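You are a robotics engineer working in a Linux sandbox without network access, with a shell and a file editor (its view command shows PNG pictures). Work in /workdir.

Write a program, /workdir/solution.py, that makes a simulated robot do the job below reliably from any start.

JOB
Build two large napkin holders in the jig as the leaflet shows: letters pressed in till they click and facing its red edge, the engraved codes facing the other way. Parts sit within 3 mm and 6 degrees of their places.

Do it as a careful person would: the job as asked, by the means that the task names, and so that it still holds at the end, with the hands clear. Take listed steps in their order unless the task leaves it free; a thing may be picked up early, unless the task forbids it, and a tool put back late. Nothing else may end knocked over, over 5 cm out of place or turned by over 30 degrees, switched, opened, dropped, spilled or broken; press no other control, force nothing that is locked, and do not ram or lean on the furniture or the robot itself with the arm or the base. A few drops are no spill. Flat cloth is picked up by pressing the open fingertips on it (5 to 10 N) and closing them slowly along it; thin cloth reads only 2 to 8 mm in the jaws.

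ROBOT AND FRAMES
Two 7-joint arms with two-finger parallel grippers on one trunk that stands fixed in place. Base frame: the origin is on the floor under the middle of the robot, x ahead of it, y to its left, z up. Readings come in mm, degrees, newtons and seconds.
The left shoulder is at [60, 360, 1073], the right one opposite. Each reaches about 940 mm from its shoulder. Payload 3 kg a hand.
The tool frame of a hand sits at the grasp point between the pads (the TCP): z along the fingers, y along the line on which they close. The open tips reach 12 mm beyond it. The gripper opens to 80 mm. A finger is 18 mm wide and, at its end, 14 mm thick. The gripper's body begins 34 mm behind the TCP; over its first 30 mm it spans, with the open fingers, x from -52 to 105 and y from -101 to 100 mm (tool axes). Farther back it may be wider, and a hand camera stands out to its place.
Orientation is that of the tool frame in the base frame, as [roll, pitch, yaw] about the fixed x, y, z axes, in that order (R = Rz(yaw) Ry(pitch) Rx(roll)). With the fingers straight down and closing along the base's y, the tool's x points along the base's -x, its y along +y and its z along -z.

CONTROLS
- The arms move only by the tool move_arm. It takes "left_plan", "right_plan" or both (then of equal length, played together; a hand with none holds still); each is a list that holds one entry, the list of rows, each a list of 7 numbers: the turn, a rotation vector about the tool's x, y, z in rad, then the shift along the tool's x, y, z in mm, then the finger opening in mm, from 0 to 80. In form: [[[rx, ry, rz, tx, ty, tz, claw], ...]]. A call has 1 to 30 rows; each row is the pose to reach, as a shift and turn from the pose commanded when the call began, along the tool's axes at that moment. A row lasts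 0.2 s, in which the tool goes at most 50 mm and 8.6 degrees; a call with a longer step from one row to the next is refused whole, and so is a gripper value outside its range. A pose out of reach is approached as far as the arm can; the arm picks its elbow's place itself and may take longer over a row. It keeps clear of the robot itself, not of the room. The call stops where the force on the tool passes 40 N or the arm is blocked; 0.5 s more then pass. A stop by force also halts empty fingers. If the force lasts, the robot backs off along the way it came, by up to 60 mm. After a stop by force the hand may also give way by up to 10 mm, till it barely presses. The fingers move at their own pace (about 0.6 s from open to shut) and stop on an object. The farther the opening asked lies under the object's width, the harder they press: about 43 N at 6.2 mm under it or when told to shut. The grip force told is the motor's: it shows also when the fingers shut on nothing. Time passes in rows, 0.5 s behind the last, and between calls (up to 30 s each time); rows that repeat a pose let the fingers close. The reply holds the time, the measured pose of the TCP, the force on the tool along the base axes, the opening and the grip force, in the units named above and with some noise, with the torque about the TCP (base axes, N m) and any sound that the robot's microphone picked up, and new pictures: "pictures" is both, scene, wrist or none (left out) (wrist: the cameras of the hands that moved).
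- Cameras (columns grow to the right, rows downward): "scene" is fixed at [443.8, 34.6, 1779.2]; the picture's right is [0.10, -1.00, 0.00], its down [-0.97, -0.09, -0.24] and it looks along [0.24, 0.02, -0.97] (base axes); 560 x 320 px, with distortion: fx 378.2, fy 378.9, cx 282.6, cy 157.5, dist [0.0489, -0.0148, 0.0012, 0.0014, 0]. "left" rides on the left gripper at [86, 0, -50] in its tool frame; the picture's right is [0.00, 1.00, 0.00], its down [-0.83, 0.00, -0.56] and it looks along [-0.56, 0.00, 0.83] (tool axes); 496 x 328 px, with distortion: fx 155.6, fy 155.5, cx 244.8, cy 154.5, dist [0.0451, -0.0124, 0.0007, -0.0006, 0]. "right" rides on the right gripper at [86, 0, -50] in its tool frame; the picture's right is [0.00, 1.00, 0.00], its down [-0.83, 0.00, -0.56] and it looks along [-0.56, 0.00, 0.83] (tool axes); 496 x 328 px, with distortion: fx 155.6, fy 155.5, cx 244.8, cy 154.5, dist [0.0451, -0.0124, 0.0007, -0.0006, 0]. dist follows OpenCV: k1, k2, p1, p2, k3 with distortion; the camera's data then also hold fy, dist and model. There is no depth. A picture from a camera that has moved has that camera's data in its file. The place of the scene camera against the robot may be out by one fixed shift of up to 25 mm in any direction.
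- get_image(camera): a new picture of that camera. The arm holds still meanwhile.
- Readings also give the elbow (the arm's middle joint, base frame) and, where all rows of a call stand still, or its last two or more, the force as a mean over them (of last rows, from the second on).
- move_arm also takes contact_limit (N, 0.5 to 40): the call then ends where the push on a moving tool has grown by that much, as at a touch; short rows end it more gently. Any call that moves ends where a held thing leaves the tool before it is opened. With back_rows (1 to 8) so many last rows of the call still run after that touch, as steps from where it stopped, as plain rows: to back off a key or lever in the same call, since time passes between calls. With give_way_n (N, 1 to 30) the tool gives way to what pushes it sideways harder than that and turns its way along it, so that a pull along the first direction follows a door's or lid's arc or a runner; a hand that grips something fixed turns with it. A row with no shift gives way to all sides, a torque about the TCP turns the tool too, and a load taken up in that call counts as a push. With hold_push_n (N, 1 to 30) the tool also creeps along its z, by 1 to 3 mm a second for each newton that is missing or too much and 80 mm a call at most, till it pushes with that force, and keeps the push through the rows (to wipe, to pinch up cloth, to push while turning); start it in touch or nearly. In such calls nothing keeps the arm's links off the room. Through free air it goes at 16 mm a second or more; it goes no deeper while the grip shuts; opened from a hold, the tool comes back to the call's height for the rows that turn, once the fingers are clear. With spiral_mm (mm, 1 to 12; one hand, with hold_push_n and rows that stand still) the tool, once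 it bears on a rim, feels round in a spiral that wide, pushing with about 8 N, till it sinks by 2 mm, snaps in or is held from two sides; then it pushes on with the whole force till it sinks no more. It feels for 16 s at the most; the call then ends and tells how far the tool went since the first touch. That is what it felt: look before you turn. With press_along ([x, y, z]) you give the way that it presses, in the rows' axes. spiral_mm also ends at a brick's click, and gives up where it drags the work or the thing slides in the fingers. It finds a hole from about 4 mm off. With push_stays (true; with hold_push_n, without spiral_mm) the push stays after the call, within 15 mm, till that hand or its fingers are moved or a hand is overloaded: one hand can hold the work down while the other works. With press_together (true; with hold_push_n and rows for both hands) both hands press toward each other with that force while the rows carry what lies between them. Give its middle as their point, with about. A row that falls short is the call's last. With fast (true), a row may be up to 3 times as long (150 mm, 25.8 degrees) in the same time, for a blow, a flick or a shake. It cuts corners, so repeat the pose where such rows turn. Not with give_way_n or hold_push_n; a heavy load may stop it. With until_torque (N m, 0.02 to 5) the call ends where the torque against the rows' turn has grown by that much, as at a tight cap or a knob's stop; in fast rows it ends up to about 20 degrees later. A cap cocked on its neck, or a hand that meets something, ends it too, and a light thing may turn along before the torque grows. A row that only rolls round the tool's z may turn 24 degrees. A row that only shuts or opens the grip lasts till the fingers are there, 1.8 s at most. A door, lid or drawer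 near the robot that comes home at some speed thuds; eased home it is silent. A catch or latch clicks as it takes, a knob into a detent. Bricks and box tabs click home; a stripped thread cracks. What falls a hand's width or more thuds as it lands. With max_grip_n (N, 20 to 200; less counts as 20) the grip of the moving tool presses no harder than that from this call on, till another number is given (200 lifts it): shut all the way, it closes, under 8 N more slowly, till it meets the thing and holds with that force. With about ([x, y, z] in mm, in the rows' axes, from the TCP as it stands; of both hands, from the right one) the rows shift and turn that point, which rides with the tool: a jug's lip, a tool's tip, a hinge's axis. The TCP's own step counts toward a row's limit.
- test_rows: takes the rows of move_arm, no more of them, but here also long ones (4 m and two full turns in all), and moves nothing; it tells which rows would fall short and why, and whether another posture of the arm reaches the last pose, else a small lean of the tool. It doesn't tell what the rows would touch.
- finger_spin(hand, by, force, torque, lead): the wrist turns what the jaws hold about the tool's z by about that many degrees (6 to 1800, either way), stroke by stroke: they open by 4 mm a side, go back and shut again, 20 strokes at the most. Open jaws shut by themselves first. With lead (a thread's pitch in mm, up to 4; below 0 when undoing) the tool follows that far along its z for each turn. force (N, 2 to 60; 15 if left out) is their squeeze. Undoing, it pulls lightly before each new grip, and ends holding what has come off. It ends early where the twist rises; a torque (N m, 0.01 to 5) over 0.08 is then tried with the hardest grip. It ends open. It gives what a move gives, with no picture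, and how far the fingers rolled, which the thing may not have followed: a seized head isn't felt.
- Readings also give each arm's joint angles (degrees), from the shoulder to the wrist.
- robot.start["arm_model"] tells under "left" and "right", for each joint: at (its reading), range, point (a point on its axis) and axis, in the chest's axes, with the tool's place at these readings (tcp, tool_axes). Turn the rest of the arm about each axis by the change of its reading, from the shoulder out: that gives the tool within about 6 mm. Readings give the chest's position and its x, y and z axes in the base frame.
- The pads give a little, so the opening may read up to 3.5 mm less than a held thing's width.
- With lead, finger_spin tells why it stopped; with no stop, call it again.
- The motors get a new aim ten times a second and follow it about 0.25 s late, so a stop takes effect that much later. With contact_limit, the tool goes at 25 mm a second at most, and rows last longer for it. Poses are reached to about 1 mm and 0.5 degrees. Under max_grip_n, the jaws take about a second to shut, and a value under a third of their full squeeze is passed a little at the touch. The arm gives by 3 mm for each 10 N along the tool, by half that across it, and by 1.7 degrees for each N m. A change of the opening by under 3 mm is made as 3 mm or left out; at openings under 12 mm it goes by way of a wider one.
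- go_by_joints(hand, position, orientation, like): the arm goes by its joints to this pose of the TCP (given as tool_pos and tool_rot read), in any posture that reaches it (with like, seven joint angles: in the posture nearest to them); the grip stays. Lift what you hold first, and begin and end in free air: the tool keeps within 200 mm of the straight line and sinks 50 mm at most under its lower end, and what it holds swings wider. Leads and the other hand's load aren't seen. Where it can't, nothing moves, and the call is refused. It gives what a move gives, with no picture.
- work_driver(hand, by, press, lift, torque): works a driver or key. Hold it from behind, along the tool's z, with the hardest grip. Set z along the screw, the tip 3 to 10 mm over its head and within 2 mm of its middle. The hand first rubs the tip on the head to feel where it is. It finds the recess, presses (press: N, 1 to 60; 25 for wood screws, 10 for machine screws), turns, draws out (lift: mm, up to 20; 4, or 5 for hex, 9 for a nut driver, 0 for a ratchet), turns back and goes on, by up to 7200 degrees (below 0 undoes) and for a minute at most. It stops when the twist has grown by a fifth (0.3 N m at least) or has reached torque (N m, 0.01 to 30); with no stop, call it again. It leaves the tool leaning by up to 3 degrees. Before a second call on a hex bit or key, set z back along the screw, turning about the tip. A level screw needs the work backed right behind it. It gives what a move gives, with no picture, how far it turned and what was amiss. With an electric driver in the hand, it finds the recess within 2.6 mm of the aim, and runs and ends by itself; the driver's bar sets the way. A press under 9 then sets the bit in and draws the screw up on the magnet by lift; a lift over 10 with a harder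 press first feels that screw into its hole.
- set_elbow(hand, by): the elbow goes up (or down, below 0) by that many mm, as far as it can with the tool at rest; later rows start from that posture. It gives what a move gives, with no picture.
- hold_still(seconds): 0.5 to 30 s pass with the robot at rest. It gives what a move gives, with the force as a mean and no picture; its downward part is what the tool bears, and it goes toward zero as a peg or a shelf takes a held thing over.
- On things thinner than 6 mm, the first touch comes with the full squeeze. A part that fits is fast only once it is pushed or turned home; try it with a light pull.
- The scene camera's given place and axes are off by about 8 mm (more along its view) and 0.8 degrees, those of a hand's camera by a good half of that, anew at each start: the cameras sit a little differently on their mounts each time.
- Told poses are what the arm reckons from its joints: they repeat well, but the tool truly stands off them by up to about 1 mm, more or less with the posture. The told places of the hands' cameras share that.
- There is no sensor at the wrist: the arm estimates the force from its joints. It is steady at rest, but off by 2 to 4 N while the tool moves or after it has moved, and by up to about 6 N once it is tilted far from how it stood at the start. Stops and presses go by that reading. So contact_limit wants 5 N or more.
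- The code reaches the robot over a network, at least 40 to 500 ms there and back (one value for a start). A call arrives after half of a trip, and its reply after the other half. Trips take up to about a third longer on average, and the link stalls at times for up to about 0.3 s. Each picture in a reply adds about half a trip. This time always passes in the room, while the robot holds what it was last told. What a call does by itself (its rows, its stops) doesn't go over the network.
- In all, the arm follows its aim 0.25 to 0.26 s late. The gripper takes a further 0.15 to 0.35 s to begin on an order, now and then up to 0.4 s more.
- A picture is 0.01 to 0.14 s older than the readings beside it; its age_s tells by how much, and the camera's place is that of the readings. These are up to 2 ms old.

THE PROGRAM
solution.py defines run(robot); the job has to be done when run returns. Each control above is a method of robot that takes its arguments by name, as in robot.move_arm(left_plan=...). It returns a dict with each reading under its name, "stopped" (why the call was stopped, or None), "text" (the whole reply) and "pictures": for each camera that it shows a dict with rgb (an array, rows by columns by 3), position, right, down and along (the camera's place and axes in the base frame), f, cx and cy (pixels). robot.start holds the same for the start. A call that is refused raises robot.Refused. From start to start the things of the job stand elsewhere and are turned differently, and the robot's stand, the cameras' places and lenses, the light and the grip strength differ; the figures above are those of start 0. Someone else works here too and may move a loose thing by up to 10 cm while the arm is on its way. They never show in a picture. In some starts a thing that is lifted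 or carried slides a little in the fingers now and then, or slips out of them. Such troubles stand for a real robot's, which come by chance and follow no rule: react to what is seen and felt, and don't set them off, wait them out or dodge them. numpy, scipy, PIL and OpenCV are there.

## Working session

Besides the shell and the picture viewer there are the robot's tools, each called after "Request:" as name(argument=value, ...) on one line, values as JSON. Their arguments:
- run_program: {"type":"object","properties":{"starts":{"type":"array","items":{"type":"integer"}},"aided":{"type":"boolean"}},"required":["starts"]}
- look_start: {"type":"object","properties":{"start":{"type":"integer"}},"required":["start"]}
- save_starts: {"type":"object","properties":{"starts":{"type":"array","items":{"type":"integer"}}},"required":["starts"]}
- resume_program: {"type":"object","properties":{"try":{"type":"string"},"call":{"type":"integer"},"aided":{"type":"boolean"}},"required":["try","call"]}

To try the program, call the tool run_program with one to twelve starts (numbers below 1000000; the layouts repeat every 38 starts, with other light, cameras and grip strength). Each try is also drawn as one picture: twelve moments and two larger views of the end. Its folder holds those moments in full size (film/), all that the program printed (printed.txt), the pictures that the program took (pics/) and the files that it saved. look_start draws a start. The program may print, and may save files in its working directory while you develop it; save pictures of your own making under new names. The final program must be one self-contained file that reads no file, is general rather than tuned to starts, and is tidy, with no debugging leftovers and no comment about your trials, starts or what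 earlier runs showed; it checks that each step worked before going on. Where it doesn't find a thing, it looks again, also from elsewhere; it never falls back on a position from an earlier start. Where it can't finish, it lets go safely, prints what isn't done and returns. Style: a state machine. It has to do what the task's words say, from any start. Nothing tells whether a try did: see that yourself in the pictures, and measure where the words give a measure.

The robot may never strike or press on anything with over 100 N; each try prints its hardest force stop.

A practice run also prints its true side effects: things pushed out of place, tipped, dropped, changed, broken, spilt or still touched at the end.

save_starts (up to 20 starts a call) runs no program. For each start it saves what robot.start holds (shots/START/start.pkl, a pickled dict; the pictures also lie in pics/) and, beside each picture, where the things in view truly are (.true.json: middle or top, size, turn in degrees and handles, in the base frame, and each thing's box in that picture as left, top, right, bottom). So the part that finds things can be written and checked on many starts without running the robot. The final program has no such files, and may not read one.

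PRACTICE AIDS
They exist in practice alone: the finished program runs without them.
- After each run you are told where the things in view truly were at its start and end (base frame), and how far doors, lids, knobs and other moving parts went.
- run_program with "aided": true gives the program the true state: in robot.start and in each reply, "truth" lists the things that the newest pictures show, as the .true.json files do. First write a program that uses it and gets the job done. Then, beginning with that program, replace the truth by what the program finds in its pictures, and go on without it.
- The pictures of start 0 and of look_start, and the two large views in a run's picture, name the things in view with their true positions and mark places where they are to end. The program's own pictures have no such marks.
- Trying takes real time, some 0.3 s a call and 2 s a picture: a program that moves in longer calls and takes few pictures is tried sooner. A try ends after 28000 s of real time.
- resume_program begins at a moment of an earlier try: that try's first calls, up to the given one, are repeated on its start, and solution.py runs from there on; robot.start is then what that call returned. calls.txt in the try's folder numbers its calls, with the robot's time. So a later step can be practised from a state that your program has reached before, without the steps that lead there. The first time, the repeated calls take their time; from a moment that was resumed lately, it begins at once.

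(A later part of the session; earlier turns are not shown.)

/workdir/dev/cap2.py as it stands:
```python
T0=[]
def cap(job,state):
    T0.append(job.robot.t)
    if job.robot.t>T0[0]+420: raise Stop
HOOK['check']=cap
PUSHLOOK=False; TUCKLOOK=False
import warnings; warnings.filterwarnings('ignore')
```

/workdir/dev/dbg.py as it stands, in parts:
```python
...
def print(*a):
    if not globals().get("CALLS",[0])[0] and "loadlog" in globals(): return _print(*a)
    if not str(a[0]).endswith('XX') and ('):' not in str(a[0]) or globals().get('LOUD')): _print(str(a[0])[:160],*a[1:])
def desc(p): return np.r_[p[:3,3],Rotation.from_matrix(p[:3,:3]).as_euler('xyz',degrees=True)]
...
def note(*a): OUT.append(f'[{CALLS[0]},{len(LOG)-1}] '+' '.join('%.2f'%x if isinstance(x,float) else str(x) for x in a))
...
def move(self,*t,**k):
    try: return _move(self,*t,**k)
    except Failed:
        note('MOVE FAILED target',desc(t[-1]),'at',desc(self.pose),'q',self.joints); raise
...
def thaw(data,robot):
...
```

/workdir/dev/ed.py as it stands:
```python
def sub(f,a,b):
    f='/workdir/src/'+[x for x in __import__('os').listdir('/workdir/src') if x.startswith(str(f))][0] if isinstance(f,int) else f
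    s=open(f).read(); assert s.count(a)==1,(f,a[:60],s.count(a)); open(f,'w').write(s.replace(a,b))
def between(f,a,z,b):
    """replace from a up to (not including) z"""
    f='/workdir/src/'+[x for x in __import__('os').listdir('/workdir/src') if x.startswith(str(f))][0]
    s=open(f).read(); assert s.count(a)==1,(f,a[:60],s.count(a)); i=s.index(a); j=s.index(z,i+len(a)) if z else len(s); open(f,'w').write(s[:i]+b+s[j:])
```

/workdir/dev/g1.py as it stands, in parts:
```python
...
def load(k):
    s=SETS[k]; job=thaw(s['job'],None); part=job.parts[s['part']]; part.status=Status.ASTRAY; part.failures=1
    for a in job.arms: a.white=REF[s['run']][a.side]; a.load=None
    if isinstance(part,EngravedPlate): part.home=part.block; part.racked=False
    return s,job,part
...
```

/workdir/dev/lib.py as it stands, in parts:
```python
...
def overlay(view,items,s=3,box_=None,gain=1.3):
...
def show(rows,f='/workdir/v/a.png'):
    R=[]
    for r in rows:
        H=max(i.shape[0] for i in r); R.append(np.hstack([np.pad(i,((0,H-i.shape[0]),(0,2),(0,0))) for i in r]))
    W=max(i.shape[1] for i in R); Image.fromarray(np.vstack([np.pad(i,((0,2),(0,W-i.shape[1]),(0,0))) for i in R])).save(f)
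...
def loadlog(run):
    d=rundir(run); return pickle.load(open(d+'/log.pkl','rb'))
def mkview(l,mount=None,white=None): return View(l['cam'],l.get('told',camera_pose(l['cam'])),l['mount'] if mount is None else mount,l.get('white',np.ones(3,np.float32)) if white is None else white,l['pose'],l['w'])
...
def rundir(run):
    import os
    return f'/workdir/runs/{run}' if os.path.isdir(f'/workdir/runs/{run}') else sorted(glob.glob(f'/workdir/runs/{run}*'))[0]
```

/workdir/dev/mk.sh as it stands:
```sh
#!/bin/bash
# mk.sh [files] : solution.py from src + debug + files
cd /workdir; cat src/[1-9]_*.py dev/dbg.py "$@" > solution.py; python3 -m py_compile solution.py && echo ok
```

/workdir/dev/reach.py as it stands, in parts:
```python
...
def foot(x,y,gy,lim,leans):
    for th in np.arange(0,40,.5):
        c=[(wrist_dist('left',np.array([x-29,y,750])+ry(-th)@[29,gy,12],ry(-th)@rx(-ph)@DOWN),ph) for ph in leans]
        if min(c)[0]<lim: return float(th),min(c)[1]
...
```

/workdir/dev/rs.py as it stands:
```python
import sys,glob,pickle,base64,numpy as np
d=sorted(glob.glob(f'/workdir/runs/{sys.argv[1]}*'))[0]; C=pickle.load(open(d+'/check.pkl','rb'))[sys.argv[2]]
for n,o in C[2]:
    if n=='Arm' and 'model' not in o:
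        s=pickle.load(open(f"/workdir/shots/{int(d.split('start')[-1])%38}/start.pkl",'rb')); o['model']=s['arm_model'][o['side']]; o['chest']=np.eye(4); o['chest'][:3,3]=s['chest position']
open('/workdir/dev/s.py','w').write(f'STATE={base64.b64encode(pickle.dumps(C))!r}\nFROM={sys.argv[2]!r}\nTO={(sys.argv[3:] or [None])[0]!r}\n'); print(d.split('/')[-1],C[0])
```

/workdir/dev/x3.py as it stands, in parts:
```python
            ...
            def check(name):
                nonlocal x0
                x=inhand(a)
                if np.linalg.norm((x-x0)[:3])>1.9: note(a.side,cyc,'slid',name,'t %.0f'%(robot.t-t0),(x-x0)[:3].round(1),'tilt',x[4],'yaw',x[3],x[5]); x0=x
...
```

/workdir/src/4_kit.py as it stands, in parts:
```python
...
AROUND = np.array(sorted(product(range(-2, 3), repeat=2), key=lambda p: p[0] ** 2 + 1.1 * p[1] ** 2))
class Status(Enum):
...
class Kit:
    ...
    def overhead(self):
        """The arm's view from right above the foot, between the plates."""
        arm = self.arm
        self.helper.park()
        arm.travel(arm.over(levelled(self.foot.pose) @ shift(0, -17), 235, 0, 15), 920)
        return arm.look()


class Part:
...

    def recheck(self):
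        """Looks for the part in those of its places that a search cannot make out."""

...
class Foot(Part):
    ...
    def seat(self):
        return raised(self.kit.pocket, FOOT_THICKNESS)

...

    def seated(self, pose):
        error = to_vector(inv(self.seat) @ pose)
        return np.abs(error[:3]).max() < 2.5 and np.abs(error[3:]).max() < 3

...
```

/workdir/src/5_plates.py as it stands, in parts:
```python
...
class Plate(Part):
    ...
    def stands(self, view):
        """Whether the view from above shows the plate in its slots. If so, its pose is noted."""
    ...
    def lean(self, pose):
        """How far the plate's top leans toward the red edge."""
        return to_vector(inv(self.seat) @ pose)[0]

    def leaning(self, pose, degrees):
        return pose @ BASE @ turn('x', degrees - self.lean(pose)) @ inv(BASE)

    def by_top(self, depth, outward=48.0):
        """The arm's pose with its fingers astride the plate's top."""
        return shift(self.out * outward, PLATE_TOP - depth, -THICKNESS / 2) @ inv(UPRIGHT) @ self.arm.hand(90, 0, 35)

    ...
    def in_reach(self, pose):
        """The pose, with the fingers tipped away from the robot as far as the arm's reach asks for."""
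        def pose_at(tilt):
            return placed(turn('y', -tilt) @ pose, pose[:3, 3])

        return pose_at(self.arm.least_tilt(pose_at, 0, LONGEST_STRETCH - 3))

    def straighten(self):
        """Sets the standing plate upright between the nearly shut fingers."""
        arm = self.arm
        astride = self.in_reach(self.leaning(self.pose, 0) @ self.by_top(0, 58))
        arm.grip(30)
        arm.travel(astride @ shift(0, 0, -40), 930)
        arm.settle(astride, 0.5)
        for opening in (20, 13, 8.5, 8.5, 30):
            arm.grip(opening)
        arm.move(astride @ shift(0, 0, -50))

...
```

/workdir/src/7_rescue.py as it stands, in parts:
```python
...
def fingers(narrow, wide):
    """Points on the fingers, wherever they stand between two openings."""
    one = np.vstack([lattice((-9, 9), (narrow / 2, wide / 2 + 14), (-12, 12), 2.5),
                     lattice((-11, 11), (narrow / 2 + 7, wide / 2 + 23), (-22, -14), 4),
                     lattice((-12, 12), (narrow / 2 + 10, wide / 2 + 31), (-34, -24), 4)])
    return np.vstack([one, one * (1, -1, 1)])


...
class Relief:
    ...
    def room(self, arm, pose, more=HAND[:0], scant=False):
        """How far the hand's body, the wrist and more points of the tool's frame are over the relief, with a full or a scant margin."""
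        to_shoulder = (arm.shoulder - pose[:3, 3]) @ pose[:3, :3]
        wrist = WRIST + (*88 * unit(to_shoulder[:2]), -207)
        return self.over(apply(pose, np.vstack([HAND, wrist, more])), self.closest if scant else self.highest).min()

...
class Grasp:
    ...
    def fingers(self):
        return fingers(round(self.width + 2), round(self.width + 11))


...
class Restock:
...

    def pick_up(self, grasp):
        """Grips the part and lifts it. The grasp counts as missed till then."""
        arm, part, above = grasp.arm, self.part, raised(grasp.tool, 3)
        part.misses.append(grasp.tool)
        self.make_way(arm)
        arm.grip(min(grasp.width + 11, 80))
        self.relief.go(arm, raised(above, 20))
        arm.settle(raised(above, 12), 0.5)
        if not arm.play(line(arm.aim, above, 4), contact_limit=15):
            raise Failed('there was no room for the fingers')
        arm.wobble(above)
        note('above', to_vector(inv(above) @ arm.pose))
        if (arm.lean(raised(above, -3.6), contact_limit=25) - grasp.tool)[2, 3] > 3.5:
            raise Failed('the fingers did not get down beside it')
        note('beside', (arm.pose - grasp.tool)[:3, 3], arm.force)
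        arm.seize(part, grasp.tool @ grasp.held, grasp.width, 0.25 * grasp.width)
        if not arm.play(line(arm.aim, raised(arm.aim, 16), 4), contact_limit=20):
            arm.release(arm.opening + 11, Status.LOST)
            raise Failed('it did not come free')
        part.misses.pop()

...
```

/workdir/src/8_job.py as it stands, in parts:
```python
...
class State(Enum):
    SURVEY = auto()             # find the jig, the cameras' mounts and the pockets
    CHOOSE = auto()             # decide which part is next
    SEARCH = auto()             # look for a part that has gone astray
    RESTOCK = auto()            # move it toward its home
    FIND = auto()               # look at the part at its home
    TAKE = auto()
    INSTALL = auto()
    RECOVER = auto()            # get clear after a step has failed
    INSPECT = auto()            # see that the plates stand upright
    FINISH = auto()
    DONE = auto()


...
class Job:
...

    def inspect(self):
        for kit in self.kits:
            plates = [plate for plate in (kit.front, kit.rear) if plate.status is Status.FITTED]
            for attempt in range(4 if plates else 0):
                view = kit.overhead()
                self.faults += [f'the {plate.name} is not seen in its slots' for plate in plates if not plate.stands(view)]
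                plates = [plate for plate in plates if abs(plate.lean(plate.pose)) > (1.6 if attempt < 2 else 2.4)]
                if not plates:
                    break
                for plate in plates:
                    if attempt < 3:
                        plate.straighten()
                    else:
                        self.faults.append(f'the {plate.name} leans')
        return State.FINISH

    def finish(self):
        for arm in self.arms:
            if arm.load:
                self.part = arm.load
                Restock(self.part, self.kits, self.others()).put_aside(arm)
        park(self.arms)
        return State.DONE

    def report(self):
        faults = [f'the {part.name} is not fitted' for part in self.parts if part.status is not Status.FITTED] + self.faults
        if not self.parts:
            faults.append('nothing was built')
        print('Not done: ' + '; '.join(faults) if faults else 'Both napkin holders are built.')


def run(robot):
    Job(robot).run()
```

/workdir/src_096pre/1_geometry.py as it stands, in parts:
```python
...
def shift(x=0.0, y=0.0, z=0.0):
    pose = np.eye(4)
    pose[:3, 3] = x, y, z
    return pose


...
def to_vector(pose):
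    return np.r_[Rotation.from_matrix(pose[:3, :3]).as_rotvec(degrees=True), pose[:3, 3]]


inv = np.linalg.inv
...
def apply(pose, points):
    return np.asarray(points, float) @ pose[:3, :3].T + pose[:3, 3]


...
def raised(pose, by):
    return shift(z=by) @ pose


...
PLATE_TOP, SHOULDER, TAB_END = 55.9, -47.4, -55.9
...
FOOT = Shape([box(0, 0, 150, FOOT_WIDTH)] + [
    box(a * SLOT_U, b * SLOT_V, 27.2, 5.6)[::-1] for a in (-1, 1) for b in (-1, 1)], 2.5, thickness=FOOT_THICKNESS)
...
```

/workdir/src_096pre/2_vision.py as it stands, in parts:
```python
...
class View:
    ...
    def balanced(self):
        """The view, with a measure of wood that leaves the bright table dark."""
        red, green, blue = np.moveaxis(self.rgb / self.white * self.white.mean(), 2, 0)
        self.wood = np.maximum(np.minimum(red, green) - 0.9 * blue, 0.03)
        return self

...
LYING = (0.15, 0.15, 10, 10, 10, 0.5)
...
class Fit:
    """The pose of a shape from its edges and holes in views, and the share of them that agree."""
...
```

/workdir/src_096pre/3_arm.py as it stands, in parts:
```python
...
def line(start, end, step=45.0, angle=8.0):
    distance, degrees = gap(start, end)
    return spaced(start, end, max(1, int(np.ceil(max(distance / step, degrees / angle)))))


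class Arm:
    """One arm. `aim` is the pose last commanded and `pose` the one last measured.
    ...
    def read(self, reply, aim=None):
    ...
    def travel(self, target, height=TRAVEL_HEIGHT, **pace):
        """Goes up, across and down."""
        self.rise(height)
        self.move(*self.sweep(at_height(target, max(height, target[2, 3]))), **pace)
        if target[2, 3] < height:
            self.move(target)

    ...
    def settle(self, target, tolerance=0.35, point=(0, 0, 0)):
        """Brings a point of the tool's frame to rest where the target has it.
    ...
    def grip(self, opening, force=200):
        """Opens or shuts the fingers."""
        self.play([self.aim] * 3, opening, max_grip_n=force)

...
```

View /workdir/runs/096_start222/film.png

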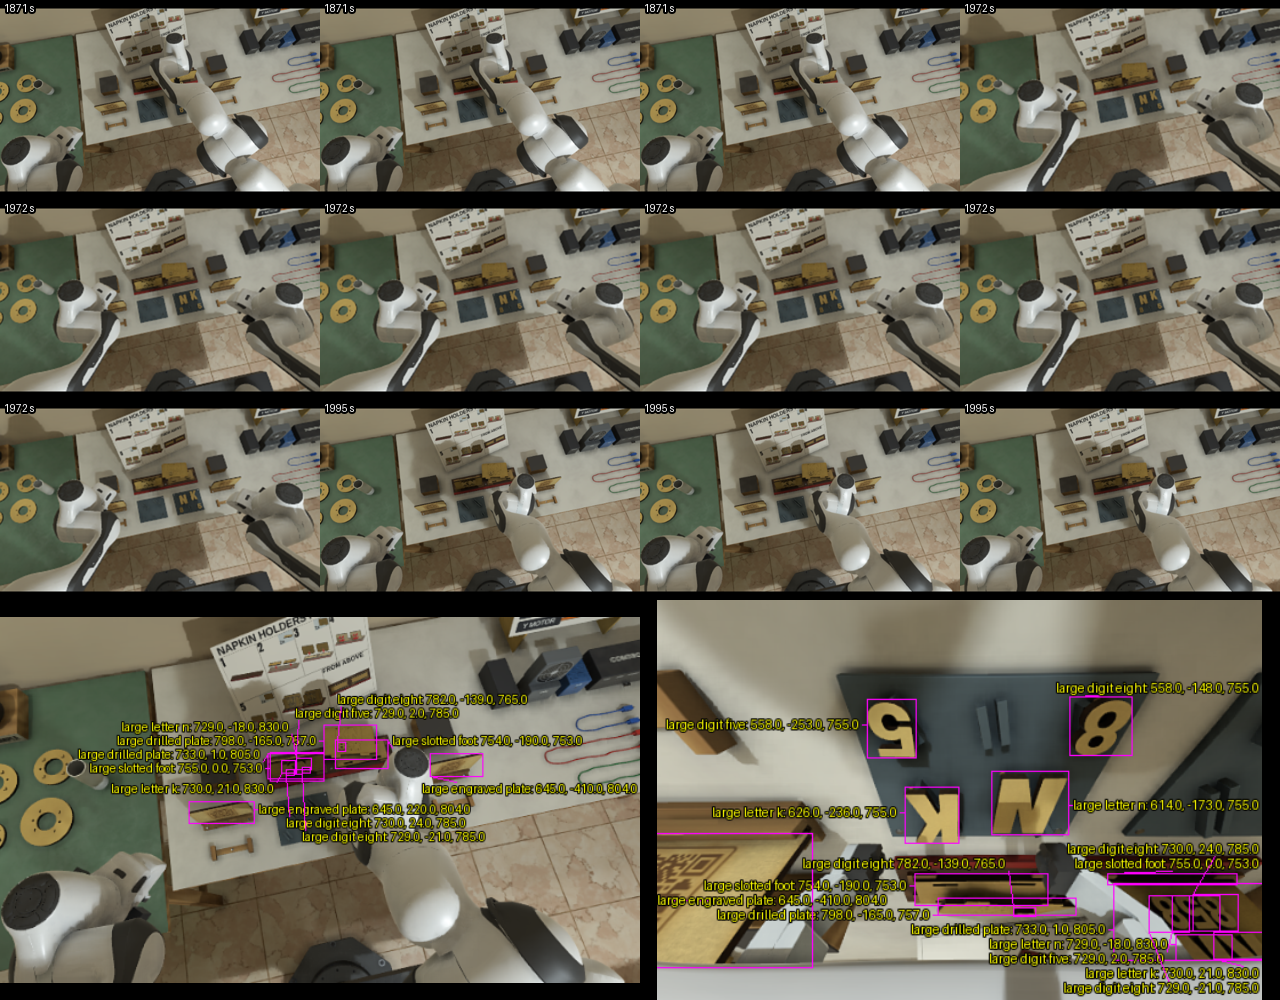

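```bash
cd /workdir; python3 dev/rs.py 094_start222 RESTOCK:right_5 SEARCH:right_5; cat > dev/x2.py <<'EOF'
_play=Arm.play
def play(self,*a,**k):
    r=_play(self,*a,**k)
    if self.aim[2,3]<960 and self.aim[0,3]>640:
        T=self.robot.get_image(camera=self.side).get('truth') or []
        note('T',desc(self.pose)[:3].round(1),self.force.round(0),[(t['name'][-5:],t['centre'],t['tilt']) for t in T if ('drilled' in t['name'] or 'five' in t['name']) and t['centre'][1]<-100 and t['centre'][0]>680])
    return r
Arm.play=play
EOF
dev/mk.sh dev/cap2.py dev/x2.py dev/s.py; sed -n 1,323p src/3_arm.py
```

```text
094_start222 966
ok


# ---------------------------------------------------------------- the arms

class Failed(Exception):
    """A step did not work."""


class Unreached(Failed):
    """The joints did not allow a move."""


AHEAD = turn('z', -90)          # a frame in which v points away from the robot
TRAVEL_HEIGHT = 905.0
LONGEST_STRETCH = 715.0
WRIST_DOWN = np.array((20, 15, 0, 120, 0, 55, -120))            # postures, as joint angles
WRIST_AHEAD = np.array((30, 25, -5, 125, -135, 45, -20))
WRIST_INWARD = np.array((15, 0, 0, 135, 65, 35, 75))
WRIST_ROUND = np.array((45, 35, -38, 110, -20, 52, 110))
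WRIST_LEANING = np.array((10, 20, -5, 115, 45, 55, -115))
SWING = ((0, 0, 0), (65, -35, 35), (50, 0, 55), (30, 0, 72), (0, 0, 75))     # from down to ahead: heading, yaw, tilt
WOBBLE = [shift(*(2.0 * (1 - k / 17) * np.array([np.cos(2.1 * k), np.sin(2.1 * k), (-1) ** k]))) for k in range(18)]


def by_corner(pose, side):
    """The tool's pose that puts a corner of the fingertips, toward the camera (1) or away from it (-1), at `pose`."""
    return pose @ shift(-9 * side, 0, -12)


def spaced(start, end, count):
    """Evenly spaced poses after `start`, up to `end`."""
    vector = to_vector(inv(start) @ end)
    return [start @ from_vector(vector * k / count) for k in range(1, count + 1)]


def line(start, end, step=45.0, angle=8.0):
    distance, degrees = gap(start, end)
    return spaced(start, end, max(1, int(np.ceil(max(distance / step, degrees / angle)))))


class Arm:
    """One arm. `aim` is the pose last commanded and `pose` the one last measured.
    `load` is the part in the hand and `held` its pose in the tool's frame."""

    def __init__(self, robot, side):
        self.robot, self.side = robot, side
        self.sign = 1 if side == 'left' else -1
        self.chest, self.model = shift(*robot.start['chest position']), robot.start['arm_model'][side]
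        self.shoulder = apply(self.chest, self.model['point'][0])
        self.mount, self.white = np.eye(4), np.ones(3, np.float32)
        self.claw, self.clicks = 80.0, 0
        self.load = self.held = None
        self.staging = (560, self.sign * 220, 1010)
        self.parking = shift(430, self.sign * 370, 1000) @ AHEAD @ self.hand(45)
        self.read(robot.start)
        self.aim = self.pose
        self.camera = inv(self.pose) @ camera_pose(robot.start['pictures'][side])

    def read(self, reply, aim=None):
        self.pose = shift(*reply[f'{self.side}_tool_pos']) @ turn('xyz', reply[f'{self.side}_tool_rot'])
        self.force = np.array(reply[f'{self.side}_ft_force'])
        self.opening = reply[f'{self.side}_gripper_width']
        self.joints = np.array(reply[f'{self.side}_joint angles'])
        self.reply, self.stopped = reply, reply['stopped']
        self.aim = self.pose if self.stopped else aim
        self.clicks += 'snap' in reply['text']
        if self.load and (self.opening < 2 or 'left the tool' in reply['text']):
            self.unload(Status.LOST)
            raise Failed(f'it slipped out of the {self.side} hand')

    # ------------------------------------------------------------ poses

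    def hand(self, yaw=0.0, tilt=0.0, lean=0.0):
        """An orientation in a frame with w up. At zero the fingers point down and close along u,
        with the camera toward v. Yaw turns the camera outward, lean tips the fingers inward and
        tilt tips them toward v."""
        return turn('zyx', (self.sign * yaw, -self.sign * lean, tilt)) @ turn('xz', (180, 90))

    def pinch(self, u, v, depth, tilt):
        """The tool's pose on a face: closing along u, its lowest edge at (u, v) and that deep."""
        return by_corner(shift(u, v, -depth) @ self.hand(0, tilt), 1 if tilt < 0 else -1)

    def attitude(self, pose):
        """How far the fingers are swung from straight down, as a rotation vector, and the yaw."""
        swing = unit(np.array([pose[1, 2], -pose[0, 2], 0])) * np.degrees(np.arccos(np.clip(-pose[2, 2], -1, 1)))
        yaw = self.sign * heading(from_vector(np.r_[-swing, 0, 0, 0]) @ pose)
        return np.r_[swing, (yaw + 55) % 360 - 55]

    def stretch(self, pose):
        """The distance from the shoulder to the wrist at this pose."""
        to_wrist = (self.shoulder - pose[:3, 3]) @ pose[:3, :3] + (0, 0, 207)
        return np.hypot(to_wrist[2], np.hypot(*to_wrist[:2]) - 88)

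    def bend(self, pose):
        """How far the wrist is bent down from the forearm at this pose, with the elbow up."""
        reach, stretch = apply(pose, (0, 0, -207)) - self.shoulder, np.clip(self.stretch(pose), 100, LONGEST_STRETCH)
        dip = np.arctan2(-reach[2], np.hypot(*reach[:2])) + np.arccos((393 ** 2 + stretch ** 2 - 327 ** 2) / (2 * 393 * stretch))
        return np.degrees(np.arctan2(-pose[2, 2], pose[:2, 2] @ unit(reach[:2])) - dip) - 14

    def forward(self, joints):
        """The tool's pose at these joint angles."""
        pose, tool = self.chest, shift(*self.model['tcp'])
        tool[:3, :3] = np.transpose(self.model['tool_axes'])
        for point, axis, angle in zip(np.array(self.model['point']), np.array(self.model['axis']), joints - self.model['at']):
            pose = pose @ shift(*point) @ from_vector(np.r_[axis * angle, 0, 0, 0]) @ shift(*-point)
        return pose @ tool

    def solve_joints(self, pose, posture):
        """The joint angles nearest to the posture that give the pose."""
        low, high = np.transpose(self.model['range']) + ((2,), (-2,))
        return least_squares(lambda q: np.r_[to_vector(inv(pose) @ self.forward(q)) * (3, 3, 3, 1, 1, 1), 0.003 * (q - posture)],
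                             np.clip(posture, low + 1, high - 1), bounds=(low, high), max_nfev=60).x

    def least_tilt(self, pose_at, start=0.0, limit=LONGEST_STRETCH - 10):
        """The smallest tilt from `start` on at which the arm reaches `pose_at(tilt)`."""
        for tilt in np.arange(start, max(start + 5, 70), 0.5):
            if self.stretch(pose_at(tilt)) <= limit:
                return tilt
        raise Failed(f'the {self.side} arm cannot reach that far')

    def facing(self, place, distance, yaw=0.0, tilt=0.0, lean=0.0, aside=0.0):
        """A pose from which the camera sees the place beside the fingers, or by an angle aside of there."""
        x, y, z = apply(turn('x', aside), (0.33 * distance, 0, -0.95 * distance))
        return place @ self.hand(yaw, tilt, lean) @ shift(x - 86, y, z + 50)

    def over(self, place, distance=130.0, yaw=0.0, tilt=20.0, lean=0.0):
        """Like `facing`, with more tilt where the reach asks for it."""
        tilt = self.least_tilt(lambda t: self.facing(place, distance, yaw, t, lean), tilt, LONGEST_STRETCH - 20)
        return self.facing(place, distance, yaw, tilt, lean)

    @property
    def turned_up(self):
        """Whether the wrist is turned over, so that the fingers can point ahead."""
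        return self.joints[4] < -75 and self.aim[0, 2] > 0.7 and self.aim[2, 0] > 0.4

    # ------------------------------------------------------------ motions

    def plan(self, poses):
        vectors = [to_vector(inv(self.aim) @ pose) for pose in poses]
        return {f'{self.side}_plan': [[[float(x) for x in (*np.radians(v[:3]), *v[3:], self.claw)] for v in vectors]]}

    def reaches(self, *targets):
        """Whether the joints allow a sweep through these poses."""
        poses = [pose for a, b in zip((self.aim,) + targets, targets) for pose in self.sweep(b, a)[::-4][::-1]]
        text = self.robot.test_rows(**self.plan(poses))['text']  # note
        if 'every row is in reach' not in text: note('unreached', len(targets), self.attitude(targets[-1]).round(), extra(text)[:110])
        return 'every row is in reach' in text  # note
        return 'every row is in reach' in self.robot.test_rows(**self.plan(poses))['text']

    def play(self, poses, claw=None, **options):
        """Goes through the poses. False if something stopped the arm."""
        self.claw = self.claw if claw is None else claw
        for k in range(0, len(poses), 20):
            self.read(self.robot.move_arm(**self.plan(poses[k:k + 20]), **options), poses[k:k + 20][-1])
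            if self.stopped:
                return False
        return True

    def play_with(self, other, poses, others):
        """Goes through the poses while the other arm goes through its own."""
        moved = self.play(poses, **other.plan(others))
        other.read(self.reply, others[-1])
        return moved

    def move(self, *targets, step=45.0, angle=8.0):
        """Goes through free air, and checks that it got there."""
        for _ in range(2):
            poses = [p for a, b in zip((self.aim,) + targets, targets) for p in line(a, b, step, angle)]
            if not self.play(poses + poses[-1:]):
                raise Failed(f'the {self.side} arm was stopped ({self.stopped})')
            distance, degrees = gap(self.aim, self.pose)
            if distance < 6 and degrees < 2:
                return
            note('off', to_vector(inv(self.aim) @ self.pose))
            self.aim, targets = self.pose, targets[-1:]
        raise Unreached(f'the {self.side} arm did not get to its pose')

    def sweep(self, target, start=None):
        """Poses that lead straight to the target and turn the way round that the wrist allows."""
        a, b = (np.r_[self.attitude(pose), pose[:3, 3]] for pose in (self.aim if start is None else start, target))
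        count = int(max(np.linalg.norm((b - a)[:3]) + abs(b[3] - a[3]), np.linalg.norm((b - a)[4:]) / 5.5) / 8) + 1
        steps = [a + (b - a) * k / count for k in range(1, count)]
        return [from_vector(np.r_[x[:3], x[4:]]) @ AHEAD @ self.hand(x[3]) for x in steps] + [target]

    def rise(self, height):
        if self.aim[2, 3] < height - 1:
            self.move(at_height(self.aim, height))

    def travel(self, target, height=TRAVEL_HEIGHT, **pace):
        """Goes up, across and down."""
        self.rise(height)
        self.move(*self.sweep(at_height(target, max(height, target[2, 3]))), **pace)
        if target[2, 3] < height:
            self.move(target)

    def by_joints(self, pose, posture):
        """Goes to the pose by the joints, in the posture nearest to that one. False if there is no way."""
        angles = Rotation.from_matrix(pose[:3, :3]).as_euler('xyz', degrees=True)
        try:
            reply = self.robot.go_by_joints(hand=self.side, position=pose[:3, 3].tolist(), orientation=angles.tolist(),
                                            like=self.solve_joints(pose, posture).tolist())
        except self.robot.Refused as e:
            note('refused', desc(pose), e)
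            return False
        self.read(reply, pose)
        note('joints', self.side, self.joints.round(), '%.1f' % self.robot.dt)
        if self.stopped:
            raise Failed(f'the {self.side} arm was stopped ({self.stopped})')
        return True

    def repose(self, point, orientation, posture):
        """Goes to a point in free air, and there by the joints to that orientation and posture."""
        for x, outward, z in ((0, 0, 0), (-20, 30, 20), (20, -30, 30), (0, 60, 50)):
            spot = np.add(point, (x, self.sign * outward, z))
            with suppress(Unreached):
                self.move(placed(self.aim, spot))
            if self.by_joints(placed(orientation, spot), posture):
                return
        raise Failed(f'the {self.side} wrist found no way to turn over')

    def by_steps(self, poses, posture):
        """Turns the wrist through poses at one place to a posture, in steps so short that the fingers stay near it."""
        self.move(*self.sweep(poses[0]))
        postures = np.linspace(self.joints, posture, len(poses))
        if not all(self.by_joints(pose, posture) for pose, posture in zip(poses[1:], postures[1:])):
            self.repose(raised(self.aim, 110)[:3, 3], poses[-1], posture)

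    def swing(self, place, up):
        """Turns the fingers from down to ahead, or back."""
        poses = [place @ turn('z', self.sign * outward) @ self.hand(yaw, tilt) for outward, yaw, tilt in SWING]
        self.by_steps(poses if up else poses[::-1], WRIST_AHEAD if up else WRIST_DOWN - (0, 0, 0, 0, 0, 0, 45))

    def turn_up(self):
        if not self.turned_up:
            self.repose(self.staging, AHEAD @ self.hand(0, 70), WRIST_AHEAD)

    def park(self):
        """Takes the arm out of the way, in its plain posture."""
        if gap(self.aim, self.parking)[0] > 1:
            with suppress(Unreached):
                self.rise(960)
                if self.turned_up:
                    self.move(shift(*self.staging) @ AHEAD @ self.hand(0, 70))
            self.repose(self.staging, self.parking, WRIST_DOWN)
            self.move(self.parking)

    def stand_off(self):
        """Takes the arm so far out that the other can work on its side."""
        far = shift(-130, self.sign * 240, 90) @ self.parking
        if gap(self.aim, far)[0] > 1:
            self.park()
            self.move(far)

    def lean(self, target, step=1.5, **options):
        """Goes toward a target that lies a little inside something. Gives the pose at which it rests."""
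        self.play(line(self.aim, target, step, 2.0) + [target] * 2, **options)
        return self.pose

    def wobble(self, target):
        """Goes to the target in fading wobbles, which free the joints of their friction."""
        self.move(*[target @ offset for offset in WOBBLE])

    def settle(self, target, tolerance=0.35, point=(0, 0, 0)):
        """Brings a point of the tool's frame to rest where the target has it.
        The error that is left after a wobble is the arm's sag, and goes into `aim`."""
        for k in range(6):
            self.wobble(target)
            error = apply(self.pose, point) - apply(target, point)
            if gap(self.pose, target)[1] > 0.7:
                self.aim = self.pose
            elif (np.abs(error) < tolerance).all():
                break
            else:
                self.aim = shift(*error / (k + 1)) @ self.aim

    def touch(self, place, v, tilt):
        """The pose of a level face, at the height at which the shut fingertips feel it."""
        tips = self.pinch(0, v, 0, tilt)
        self.move(raised(place, 3) @ tips)
        for depth in (2.5, 4.5, 6.5):
            felt = at_height(place, (self.lean(raised(place, -depth) @ tips, 1) @ inv(tips))[2, 3])
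            note('touch', (felt - place)[2, 3], self.force)
            if (felt - place)[2, 3] > 1.3 - depth:
                break
        self.move(raised(felt, 8) @ tips)
        return felt

    # ------------------------------------------------------------ the fingers and the camera

    def grip(self, opening, force=200):
        """Opens or shuts the fingers."""
        self.play([self.aim] * 3, opening, max_grip_n=force)

    def seize(self, part, pose, width, slack=0.0):
        """Shuts the fingers on the part at that pose, and checks that they hold something of that width."""
        before = self.claw
        self.grip(0, part.grip_force)
        note('seize', part.name, self.opening, width)
        if not width - 3.5 - slack < self.opening < width + 2 + slack:
            self.grip(min(max(before, width + 8), 80))
            raise Failed(f'the {self.side} hand did not get hold of it')
        self.load, self.held = part, inv(self.pose) @ pose
        part.status = Status.HELD

    def unload(self, status):
        self.load.pose, self.load.status = self.pose @ self.held, status
        self.load = None

    def release(self, opening, status):
        """Lets go of the load, which then has that status."""
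        self.unload(status)
        self.grip(min(opening, 80))

    def look(self):
        """Comes to rest and takes a picture."""
        self.play([self.aim], pictures='wrist')
        return View(self.reply['pictures'][self.side], self.pose @ self.camera, self.mount, self.white, self.pose, self.opening)


def park(arms):
    """Parks the arms, first the one that is most in the other's way."""
    for arm in sorted(arms, key=lambda arm: arm.sign * arm.aim[1, 3] - 300 * arm.turned_up):
        arm.park()
```

Request:
resume_program(try="094_start222", call=966, aided=true)

```text
start 222: the program ran to its end; ended at 1935 s after 30 calls; force stops 0; side effects: none; picture: runs/097_start222/film.png
truly, at the start (base frame, mm): large slotted foot middle [555.0, 220.0, 758.0], turned -90.0 degrees; large engraved plate middle [645.0, 220.0, 804.0], turned -90.0 degrees; large drilled plate middle [778.0, 220.0, 797.0], turned -90.0 degrees; large slotted foot middle [555.0, -410.0, 758.0], turned -90.0 degrees; large engraved plate middle [645.0, -410.0, 804.0], turned -90.0 degrees; large drilled plate middle [777.0, -410.0, 797.0], turned -90.0 degrees; large letter k middle [626.0, 46.0, 755.0], turned -90.0 degrees; large letter n middle [626.0, -26.0, 755.0], turned -90.0 degrees; large digit eight middle [558.0, 10.0, 755.0], turned -90.0 degrees; large digit five middle [558.0, 62.0, 755.0], turned -90.0 degrees; large digit eight middle [558.0, -42.0, 755.0], turned -90.0 degrees; large letter k middle [626.0, -236.0, 755.0], turned -90.0 degrees; large letter n middle [626.0, -164.0, 755.0], turned -90.0 degrees; large digit eight middle [558.0, -148.0, 755.0], turned -90.0 degrees; large digit five middle [558.0, -252.0, 755.0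], turned -90.0 degrees; large digit eight middle [558.0, -200.0, 755.0], turned -90.0 degrees
truly, at the end (base frame, mm): large slotted foot middle [755.0, 0.0, 753.0], turned -90.0 degrees; large engraved plate middle [645.0, 220.0, 804.0], turned -90.0 degrees; large drilled plate middle [780.0, -180.0, 761.0], turned -88.0 degrees; large slotted foot middle [754.0, -190.0, 753.0], turned -90.0 degrees; large engraved plate middle [645.0, -410.0, 804.0], turned -90.0 degrees; large drilled plate middle [733.0, 1.0, 805.0], turned -91.0 degrees; large letter k middle [730.0, 21.0, 830.0], turned -91.0 degrees; large letter n middle [729.0, -18.0, 830.0], turned -91.0 degrees; large digit eight middle [730.0, 24.0, 785.0], turned -91.0 degrees; large digit five middle [729.0, 2.0, 785.0], turned -91.0 degrees; large digit eight middle [729.0, -21.0, 785.0], turned -91.0 degrees; large letter k middle [626.0, -236.0, 755.0], turned -90.0 degrees; large letter n middle [614.0, -173.0, 755.0], turned -90.0 degrees; large digit eight middle [558.0, -148.0, 755.0], turned -90.0 degrees; large digit five middle [558.0, -253.0, 755.0], turned -90.0 degrees; large digit eight middle [758.0, -158.0, 764.0], turned -88.0 degrees
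stopped
```

```bash
cd /workdir; cat runs/097_start222/notes.txt | cut -c1-220
```

```text
[966,-1] == RESTOCK:right_5 1872
[969,-1] joints right [  55.   -1.  -39.  129.   -1.   52. -119.] 4.1
[971,-1] move right 29.20 60.03 60.69 [  2. -38.  -2.] [-11. -11.  45.] [ 157. -197.   12.    0.    0.   -0.] False
[975,-1] T [ 707.1 -179.7  816.4] [-1.  1.  1.] [('plate', [732.0, -191.0, 805.0], 90), (' five', [716.0, -181.0, 754.0], 23)]
[977,-1] T [ 707.2 -179.9  787.6] [-1.  0.  2.] [('plate', [732.0, -191.0, 805.0], 90), (' five', [716.0, -181.0, 754.0], 23)]
[979,-1] T [ 707.6 -180.1  779.9] [0. 1. 2.] [('plate', [732.0, -191.0, 805.0], 90), (' five', [716.0, -181.0, 754.0], 23)]
[981,-1] T [ 707.1 -180.1  768.2] [-0.  0.  2.] [('plate', [732.0, -191.0, 805.0], 90), (' five', [716.0, -181.0, 754.0], 23)]
[983,-1] T [ 707.4 -180.2  767.8] [-0. -0.  2.] [('plate', [732.0, -191.0, 805.0], 90), (' five', [716.0, -181.0, 754.0], 23)]
[983,-1] above [-0.15 -0.    0.07 -0.09  0.07  0.13]
[985,-1] T [ 707.6 -180.3  765.6] [-1. -1.  3.] [('plate', [732.0, -191.0, 805.0], 90), (' five', [716.0, -181.0, 754.0], 23)]
[985,-1] beside [ 0.21 -0.17  0.64] [-1.  -0.6  3.1]
[987,-1] T [ 707.1 -180.3  765.5] [-1. -1.  5.] [('plate', [732.0, -191.0, 805.0], 91), (' five', [715.0, -182.0, 755.0], 24)]
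[987,-1] seize right 5 29.20 29.20
[989,-1] T [ 706.9 -179.9  779.6] [ 0. -0.  1.] [('plate', [733.0, -193.0, 811.0], 88), (' five', [715.0, -182.0, 769.0], 24)]
[992,0] in hand [-1.4  -3.18 11.08 -0.56 -0.84 -0.28] 0.94
[994,0] laid 0.06 [-0.3  0.4  3.1]
[996,0] == SEARCH:right_5 1935
```

```bash
cd /workdir; python3 - <<'EOF'
exec(open('/workdir/dev/ed.py').read())
sub(7,"""        if not arm.play(line(arm.aim, raised(arm.aim, 16), 4), contact_limit=20):
""","""        if not arm.play(line(arm.aim, raised(arm.aim, 3), 4) + line(raised(arm.aim, 3), self.lifted(arm), 4), contact_limit=20):
""")
sub(7,"""    def pick_up(self, grasp):
""",'''    def lifted(self, arm):
        """The arm's pose with the part off the ground. A small part is drawn away from whatever may overhang it."""
        more = np.vstack([fingers(round(arm.opening), round(arm.opening)), apply(arm.held, self.part.body)])
        poses = [shift(16 * x, 16 * y, 16) @ arm.aim for x, y in AROUND[:9]]
        rooms = [self.relief.room(arm, pose, more) for pose in poses]
        return poses[0 if self.wide or rooms[0] > -8 else np.argmax(np.minimum(rooms, 5))]

    def pick_up(self, grasp):
''')
EOF
python3 dev/rs.py 094_start222 RESTOCK:right_5 SEARCH:right_5; dev/mk.sh dev/cap2.py dev/x2.py dev/s.py
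```

```text
094_start222 966
ok
```

Request:
resume_program(try="094_start222", call=966, aided=true)

```text
start 222: the program ran to its end; ended at 1932 s after 29 calls; force stops 0; side effects: none; picture: runs/098_start222/film.png
truly, at the start (base frame, mm): large slotted foot middle [555.0, 220.0, 758.0], turned -90.0 degrees; large engraved plate middle [645.0, 220.0, 804.0], turned -90.0 degrees; large drilled plate middle [778.0, 220.0, 797.0], turned -90.0 degrees; large slotted foot middle [555.0, -410.0, 758.0], turned -90.0 degrees; large engraved plate middle [645.0, -410.0, 804.0], turned -90.0 degrees; large drilled plate middle [777.0, -410.0, 797.0], turned -90.0 degrees; large letter k middle [626.0, 46.0, 755.0], turned -90.0 degrees; large letter n middle [626.0, -26.0, 755.0], turned -90.0 degrees; large digit eight middle [558.0, 10.0, 755.0], turned -90.0 degrees; large digit five middle [558.0, 62.0, 755.0], turned -90.0 degrees; large digit eight middle [558.0, -42.0, 755.0], turned -90.0 degrees; large letter k middle [626.0, -236.0, 755.0], turned -90.0 degrees; large letter n middle [626.0, -164.0, 755.0], turned -90.0 degrees; large digit eight middle [558.0, -148.0, 755.0], turned -90.0 degrees; large digit five middle [558.0, -252.0, 755.0], turned -90.0 degrees; large digit eight middle [558.0, -200.0, 755.0], turned -90.0 degrees
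truly, at the end (base frame, mm): large slotted foot middle [755.0, 0.0, 753.0], turned -90.0 degrees; large engraved plate middle [645.0, 220.0, 804.0], turned -90.0 degrees; large drilled plate middle [732.0, -191.0, 805.0], turned -90.0 degrees; large slotted foot middle [755.0, -191.0, 753.0], turned -90.0 degrees; large engraved plate middle [645.0, -410.0, 804.0], turned -90.0 degrees; large drilled plate middle [733.0, 1.0, 805.0], turned -91.0 degrees; large letter k middle [730.0, 21.0, 830.0], turned -91.0 degrees; large letter n middle [729.0, -18.0, 830.0], turned -91.0 degrees; large digit eight middle [730.0, 24.0, 785.0], turned -91.0 degrees; large digit five middle [729.0, 2.0, 785.0], turned -91.0 degrees; large digit eight middle [729.0, -21.0, 785.0], turned -91.0 degrees; large letter k middle [626.0, -236.0, 755.0], turned -90.0 degrees; large letter n middle [614.0, -173.0, 755.0], turned -90.0 degrees; large digit eight middle [558.0, -148.0, 755.0], turned -90.0 degrees; large digit five middle [558.0, -253.0, 755.0], turned -90.0 degrees; large digit eight middle [729.0, -167.0, 785.0], turned -90.0 degrees
stopped
```

```bash
cd /workdir; cat runs/098_start222/notes.txt | cut -c1-220
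```

```text
[966,-1] == RESTOCK:right_5 1872
[969,-1] joints right [  56.   -1.  -41.  129.   -1.   52. -119.] 4.2
[971,-1] move right 29.20 60.03 60.69 [  2. -38.  -2.] [-11. -11.  45.] [ 157. -197.   12.    0.    0.   -0.] False
[975,-1] T [ 706.8 -180.2  817.2] [0. 0. 2.] [('plate', [732.0, -191.0, 805.0], 90), (' five', [716.0, -181.0, 754.0], 23)]
[977,-1] T [ 707.4 -180.6  788. ] [-0.  1.  1.] [('plate', [732.0, -191.0, 805.0], 90), (' five', [716.0, -181.0, 754.0], 23)]
[979,-1] T [ 707.5 -180.2  779.6] [-0.  0.  2.] [('plate', [732.0, -191.0, 805.0], 90), (' five', [716.0, -181.0, 754.0], 23)]
[981,-1] T [ 707.4 -179.6  768.1] [-1.  0.  3.] [('plate', [732.0, -191.0, 805.0], 90), (' five', [716.0, -181.0, 754.0], 23)]
[983,-1] T [ 707.3 -180.1  767.7] [-1. -1.  2.] [('plate', [732.0, -191.0, 805.0], 90), (' five', [716.0, -181.0, 754.0], 23)]
[983,-1] above [-0.03 -0.1  -0.09 -0.23 -0.03  0.15]
[985,-1] T [ 707.2 -180.3  765.8] [-2. -0.  3.] [('plate', [732.0, -191.0, 805.0], 90), (' five', [716.0, -181.0, 754.0], 23)]
[985,-1] beside [-0.19 -0.17  0.84] [-2.  -0.4  3.2]
[987,-1] T [ 706.9 -180.2  765.7] [-2. -0.  5.] [('plate', [732.0, -191.0, 805.0], 91), (' five', [715.0, -182.0, 755.0], 24)]
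[987,-1] seize right 5 29.20 29.20
[989,-1] T [ 691.3 -180.5  780.1] [-1.  0.  2.] [('plate', [732.0, -191.0, 805.0], 90), (' five', [700.0, -181.0, 769.0], 24)]
[991,0] in hand [-1.61 -3.66 11.47 -0.63 -0.78 -0.14] 0.93
[993,0] laid 0.22 [-1.8  3.5  3.3]
[995,0] == SEARCH:right_5 1932
```

```bash
cd /workdir; cat > dev/f1.py <<'EOF'
exec(open('/workdir/dev/lib.py').read())
import re
for n in (218,212,213,214,216,217,219,220):
    run=f'094_start{n}'; L=loadlog(run); C=pickle.load(open(rundir(run)+'/check.pkl','rb'))
    job=thaw(C['FINISH'][2],None); c0=C['INSPECT'][0]
    for kit in job.kits:
        l=[l for l in L if l['call']>c0 and l['side']==kit.arm.side][-1]; v=mkview(l); foot=kit.foot
        out=[]
        for mask in (lambda p,_: (np.abs(p[:,1])<17)|(np.abs(p[:,0])>75), lambda p,_: np.abs(p[:,1])<17):
            f=Fit(FOOT,[v],foot.pose,LYING,5,mask); out+=[to_vector(inv(foot.seat)@f.pose).round(1),round(f.share,2)]
        for p in (kit.front,kit.rear):
            fit=Fit(p.shape,[v.balanced()],p.pose,(1.5,0.7,1,3,3,1.5),6,above_foot,())
            out+=[(apply(inv(p.seat)@fit.pose,(0,PLATE_TOP,0))-(0,PLATE_TOP,0)).round(1)]
        print(n,kit.arm.side,*out)
        if n==218 and kit.arm.side=='left': show([[overlay(v,[(FOOT,foot.seat)],3,True)]])
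EOF
python3 dev/f1.py; python3 dev/rs.py 094_start215 RESTOCK:left_K FIND:left_K; dev/mk.sh dev/cap2.py dev/s.py
```

```text
218 left [-0.3  0.3  0.  -4.6  0.7  3.6] 1.0 [-0.3  0.3  0.  -4.6  0.7  3.6] 1.0 [ 3.4  4.8 -0.3] [ 1.5  3.4 -0.2]
218 right [ 0.4  0.1  0.2 -0.5 -0.2  0.5] 0.96 [ 0.4  0.1  0.2 -0.5 -0.2  0.5] 0.96 [-1.4  0.9  0.1] [-5.5  5.7  0.6]
212 left [-0.1 -0.  -0.3 -0.5 -0.5  0.9] 0.88 [-0.1 -0.  -0.3 -0.5 -0.5  0.9] 0.88 [ 1.8  3.3 -0.5] [-0.4  1.  -0.2]
212 right [ 0.1 -0.1  1.2 -0.2 -0.6  1.1] 0.88 [ 0.1 -0.1  1.2 -0.2 -0.6  1.1] 0.88 [-0.6 -0.1  0.2] [-7.   6.5  0.5]
213 left [-0.1 -0.1 -1.1 -0.7  0.2  1.4] 0.92 [-0.1 -0.1 -1.1 -0.7  0.2  1.4] 0.92 [2.3 1.2 0.2] [ 4.   0.4 -0.1]
213 right [ 0.4  0.1  0.  -0.2  0.   0.5] 0.88 [ 0.4  0.1  0.  -0.2  0.   0.5] 0.88 [0.9 1.6 0. ] [0.3 2.7 0.3]
214 left [-0.4  0.1 -1.  -0.  -0.3  1.4] 0.96 [-0.4  0.1 -1.  -0.  -0.3  1.4] 0.96 [2.5 2.2 0. ] [0.9 1.8 0.4]
214 right [-0.2  0.1  1.3 -0.2 -0.3  1. ] 0.96 [-0.2  0.1  1.3 -0.2 -0.3  1. ] 0.96 [-0.9  0.2  0.4] [1.2 1.  0.2]
216 left [-0.2 -0.  -1.8 -0.6 -0.2  1.1] 0.96 [-0.2 -0.  -1.8 -0.6 -0.2  1.1] 0.96 [ 2.2  5.6 -0.8] [ 1.4 -0.3 -0.6]
216 right [-0.4 -0.1  0.3 -1.   0.1  0.9] 0.96 [-0.4 -0.1  0.3 -1.   0.1  0.9] 0.96 [-2.7  5.4 -0.3] [-0.3  1.4  0.4]
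217 left [ 0.1 -0.  -1.  -0.8  0.1  1.6] 0.96 [ 0.1 -0.  -1.  -0.8  0.1  1.6] 0.96 [-0.   2.8 -0.4] [0.1 1.1 0.3]
217 right [-0.4 -0.1  0.1 -0.4 -0.7  0.8] 1.0 [-0.4 -0.1  0.1 -0.4 -0.7  0.8] 1.0 [ 1.5  3.  -0.4] [4.2 2.2 0.5]
219 left [-0.   0.1  0.  -0.7  0.1  1.2] 0.88 [-0.   0.1  0.  -0.7  0.1  1.2] 0.88 [ 2.2  2.2 -0.3] [ 0.7  1.3 -0.1]
219 right [-0.5  0.   0.5 -0.2 -0.   1.7] 0.88 [-0.5  0.   0.5 -0.2 -0.   1.7] 0.88 [-2.   5.4 -0.4] [-5.5  7.1  1.1]
220 left [-0.2  0.  -0.1  0.3 -0.7  0.3] 0.88 [-0.2  0.  -0.1  0.3 -0.7  0.3] 0.88 [ 0.4  1.2 -0.1] [-0.2  1.1  0.1]
220 right [-0.3 -0.   0.5 -0.9 -0.3  1. ] 1.0 [-0.3 -0.   0.5 -0.9 -0.3  1. ] 1.0 [-1.8  4.2 -0.3] [0.  1.2 0.4]
094_start215 736
ok
```

View /workdir/v/a.png

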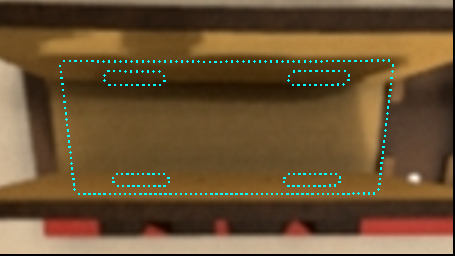

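```bash
cd /workdir; python3 - <<'EOF'
exec(open('/workdir/dev/ed.py').read())
between(5,"    def straighten(self):","    def recheck(self):\n        if gap",'''    def bestride(self):
        """Brings the open fingers down astride the top of the standing plate."""
        astride = self.in_reach(self.leaning(self.pose, 0) @ self.by_top(0, 58))
        self.arm.grip(30)
        self.arm.travel(astride @ shift(0, 0, -40), 930)
        self.arm.settle(astride, 0.5)

    def straighten(self):
        """Sets the standing plate upright between the nearly shut fingers."""
        arm = self.arm
        self.bestride()
        for opening in (20, 13, 8.5, 8.5, 30):
            arm.grip(opening)
        arm.move(arm.aim @ shift(0, 0, -50))

    def slide(self, distance):
        """Moves the standing plate that far along its length, and the foot with it."""
        arm = self.arm
        self.bestride()
        arm.grip(0)
        arm.lean(shift(*distance * self.seat[:3, 0]) @ arm.aim, 1, contact_limit=15)
        arm.grip(30)
        arm.move(arm.aim @ shift(0, 0, -50))

''')
sub(4,"""    def seated(self, pose):
""",'''    def overhang(self):
        """How far the foot lies off its seat along its length, from its ends as they show between its plates."""
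        fit = Fit(FOOT, [self.kit.overhead()], self.pose, LYING, 5, lambda points, _: np.abs(points[:, 1]) < 17)
        note('overhang', to_vector(inv(self.seat) @ fit.pose), fit.share)
        return (inv(self.seat) @ fit.pose)[0, 3] * (fit.share > 0.7)

    def seated(self, pose):
''')
between(8,"    def inspect(self):","    def finish(self):",'''    def inspect(self):
        for kit in self.kits:
            plates = [plate for plate in (kit.front, kit.rear) if plate.status is Status.FITTED]
            if plates:
                self.inspect_foot(kit.foot, plates[0])
                self.inspect_plates(kit, plates)
        return State.FINISH

    def inspect_foot(self, foot, plate):
        """A foot that has ridden up on a fence is drawn back by its plate."""
        for attempt in range(3):
            overhang = foot.overhang()
            if abs(overhang) < 2.5:
                return
            if attempt < 2:
                plate.slide(-overhang)
        self.faults.append(f'the {foot.name} is off its seat')

    def inspect_plates(self, kit, plates):
        for attempt in range(4):
            view = kit.overhead()
            self.faults += [f'the {plate.name} is not seen in its slots' for plate in plates if not plate.stands(view)]
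            plates = [plate for plate in plates if abs(plate.lean(plate.pose)) > (1.6 if attempt < 2 else 2.4)]
            if not plates:
                return
            for plate in plates:
                if attempt < 3:
                    plate.straighten()
                else:
                    self.faults.append(f'the {plate.name} leans')

''')
sub(8,"# see that the plates stand upright","# see that the feet lie flat and the plates stand upright")
EOF
python3 dev/rs.py 094_start215 RESTOCK:left_K FIND:left_K; dev/mk.sh dev/cap2.py dev/s.py
```

```text
094_start215 736
ok
```

Request:
resume_program(try="094_start215", call=736)

```text
start 215: the program ran to its end; ended at 1416 s after 92 calls; force stops 0; side effects: none; picture: runs/099_start215/film.png
truly, at the start (base frame, mm): large slotted foot middle [655.0, 270.0, 758.0], turned -90.0 degrees; large engraved plate middle [745.0, 270.0, 804.0], turned -90.0 degrees; large drilled plate middle [878.0, 270.0, 797.0], turned -90.0 degrees; large slotted foot middle [655.0, -360.0, 758.0], turned -90.0 degrees; large engraved plate middle [745.0, -360.0, 804.0], turned -90.0 degrees; large drilled plate middle [877.0, -360.0, 797.0], turned -90.0 degrees; large letter k middle [726.0, 96.0, 755.0], turned -90.0 degrees; large letter n middle [726.0, 24.0, 755.0], turned -90.0 degrees; large digit eight middle [658.0, 60.0, 755.0], turned -90.0 degrees; large digit five middle [658.0, 112.0, 755.0], turned -90.0 degrees; large digit eight middle [658.0, 8.0, 755.0], turned -90.0 degrees; large letter k middle [726.0, -186.0, 755.0], turned -90.0 degrees; large letter n middle [726.0, -114.0, 755.0], turned -90.0 degrees; large digit eight middle [658.0, -98.0, 755.0], turned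 -90.0 degrees; large digit five middle [658.0, -202.0, 755.0], turned -90.0 degrees; large digit eight middle [658.0, -150.0, 755.0], turned -90.0 degrees
truly, at the end (base frame, mm): large slotted foot middle [855.0, 50.0, 753.0], turned -90.0 degrees; large engraved plate middle [745.0, 270.0, 804.0], turned -90.0 degrees; large drilled plate middle [832.0, -140.0, 805.0], turned -90.0 degrees; large slotted foot middle [855.0, -140.0, 753.0], turned -90.0 degrees; large engraved plate middle [745.0, -360.0, 804.0], turned -90.0 degrees; large drilled plate middle [833.0, 50.0, 805.0], turned -90.0 degrees; large letter k middle [727.0, 96.0, 755.0], turned -90.0 degrees; large letter n middle [713.0, 15.0, 755.0], turned -90.0 degrees; large digit five middle [829.0, 51.0, 785.0], turned -90.0 degrees; large letter k middle [726.0, -186.0, 755.0], turned -90.0 degrees; large letter n middle [715.0, -123.0, 755.0], turned -90.0 degrees; large digit eight middle [658.0, -98.0, 755.0], turned -90.0 degrees; large digit five middle [658.0, -202.0, 755.0], turned -90.0 degrees; large digit eight middle [658.0, -150.0, 755.0], turned -90.0 degrees
stopped
```

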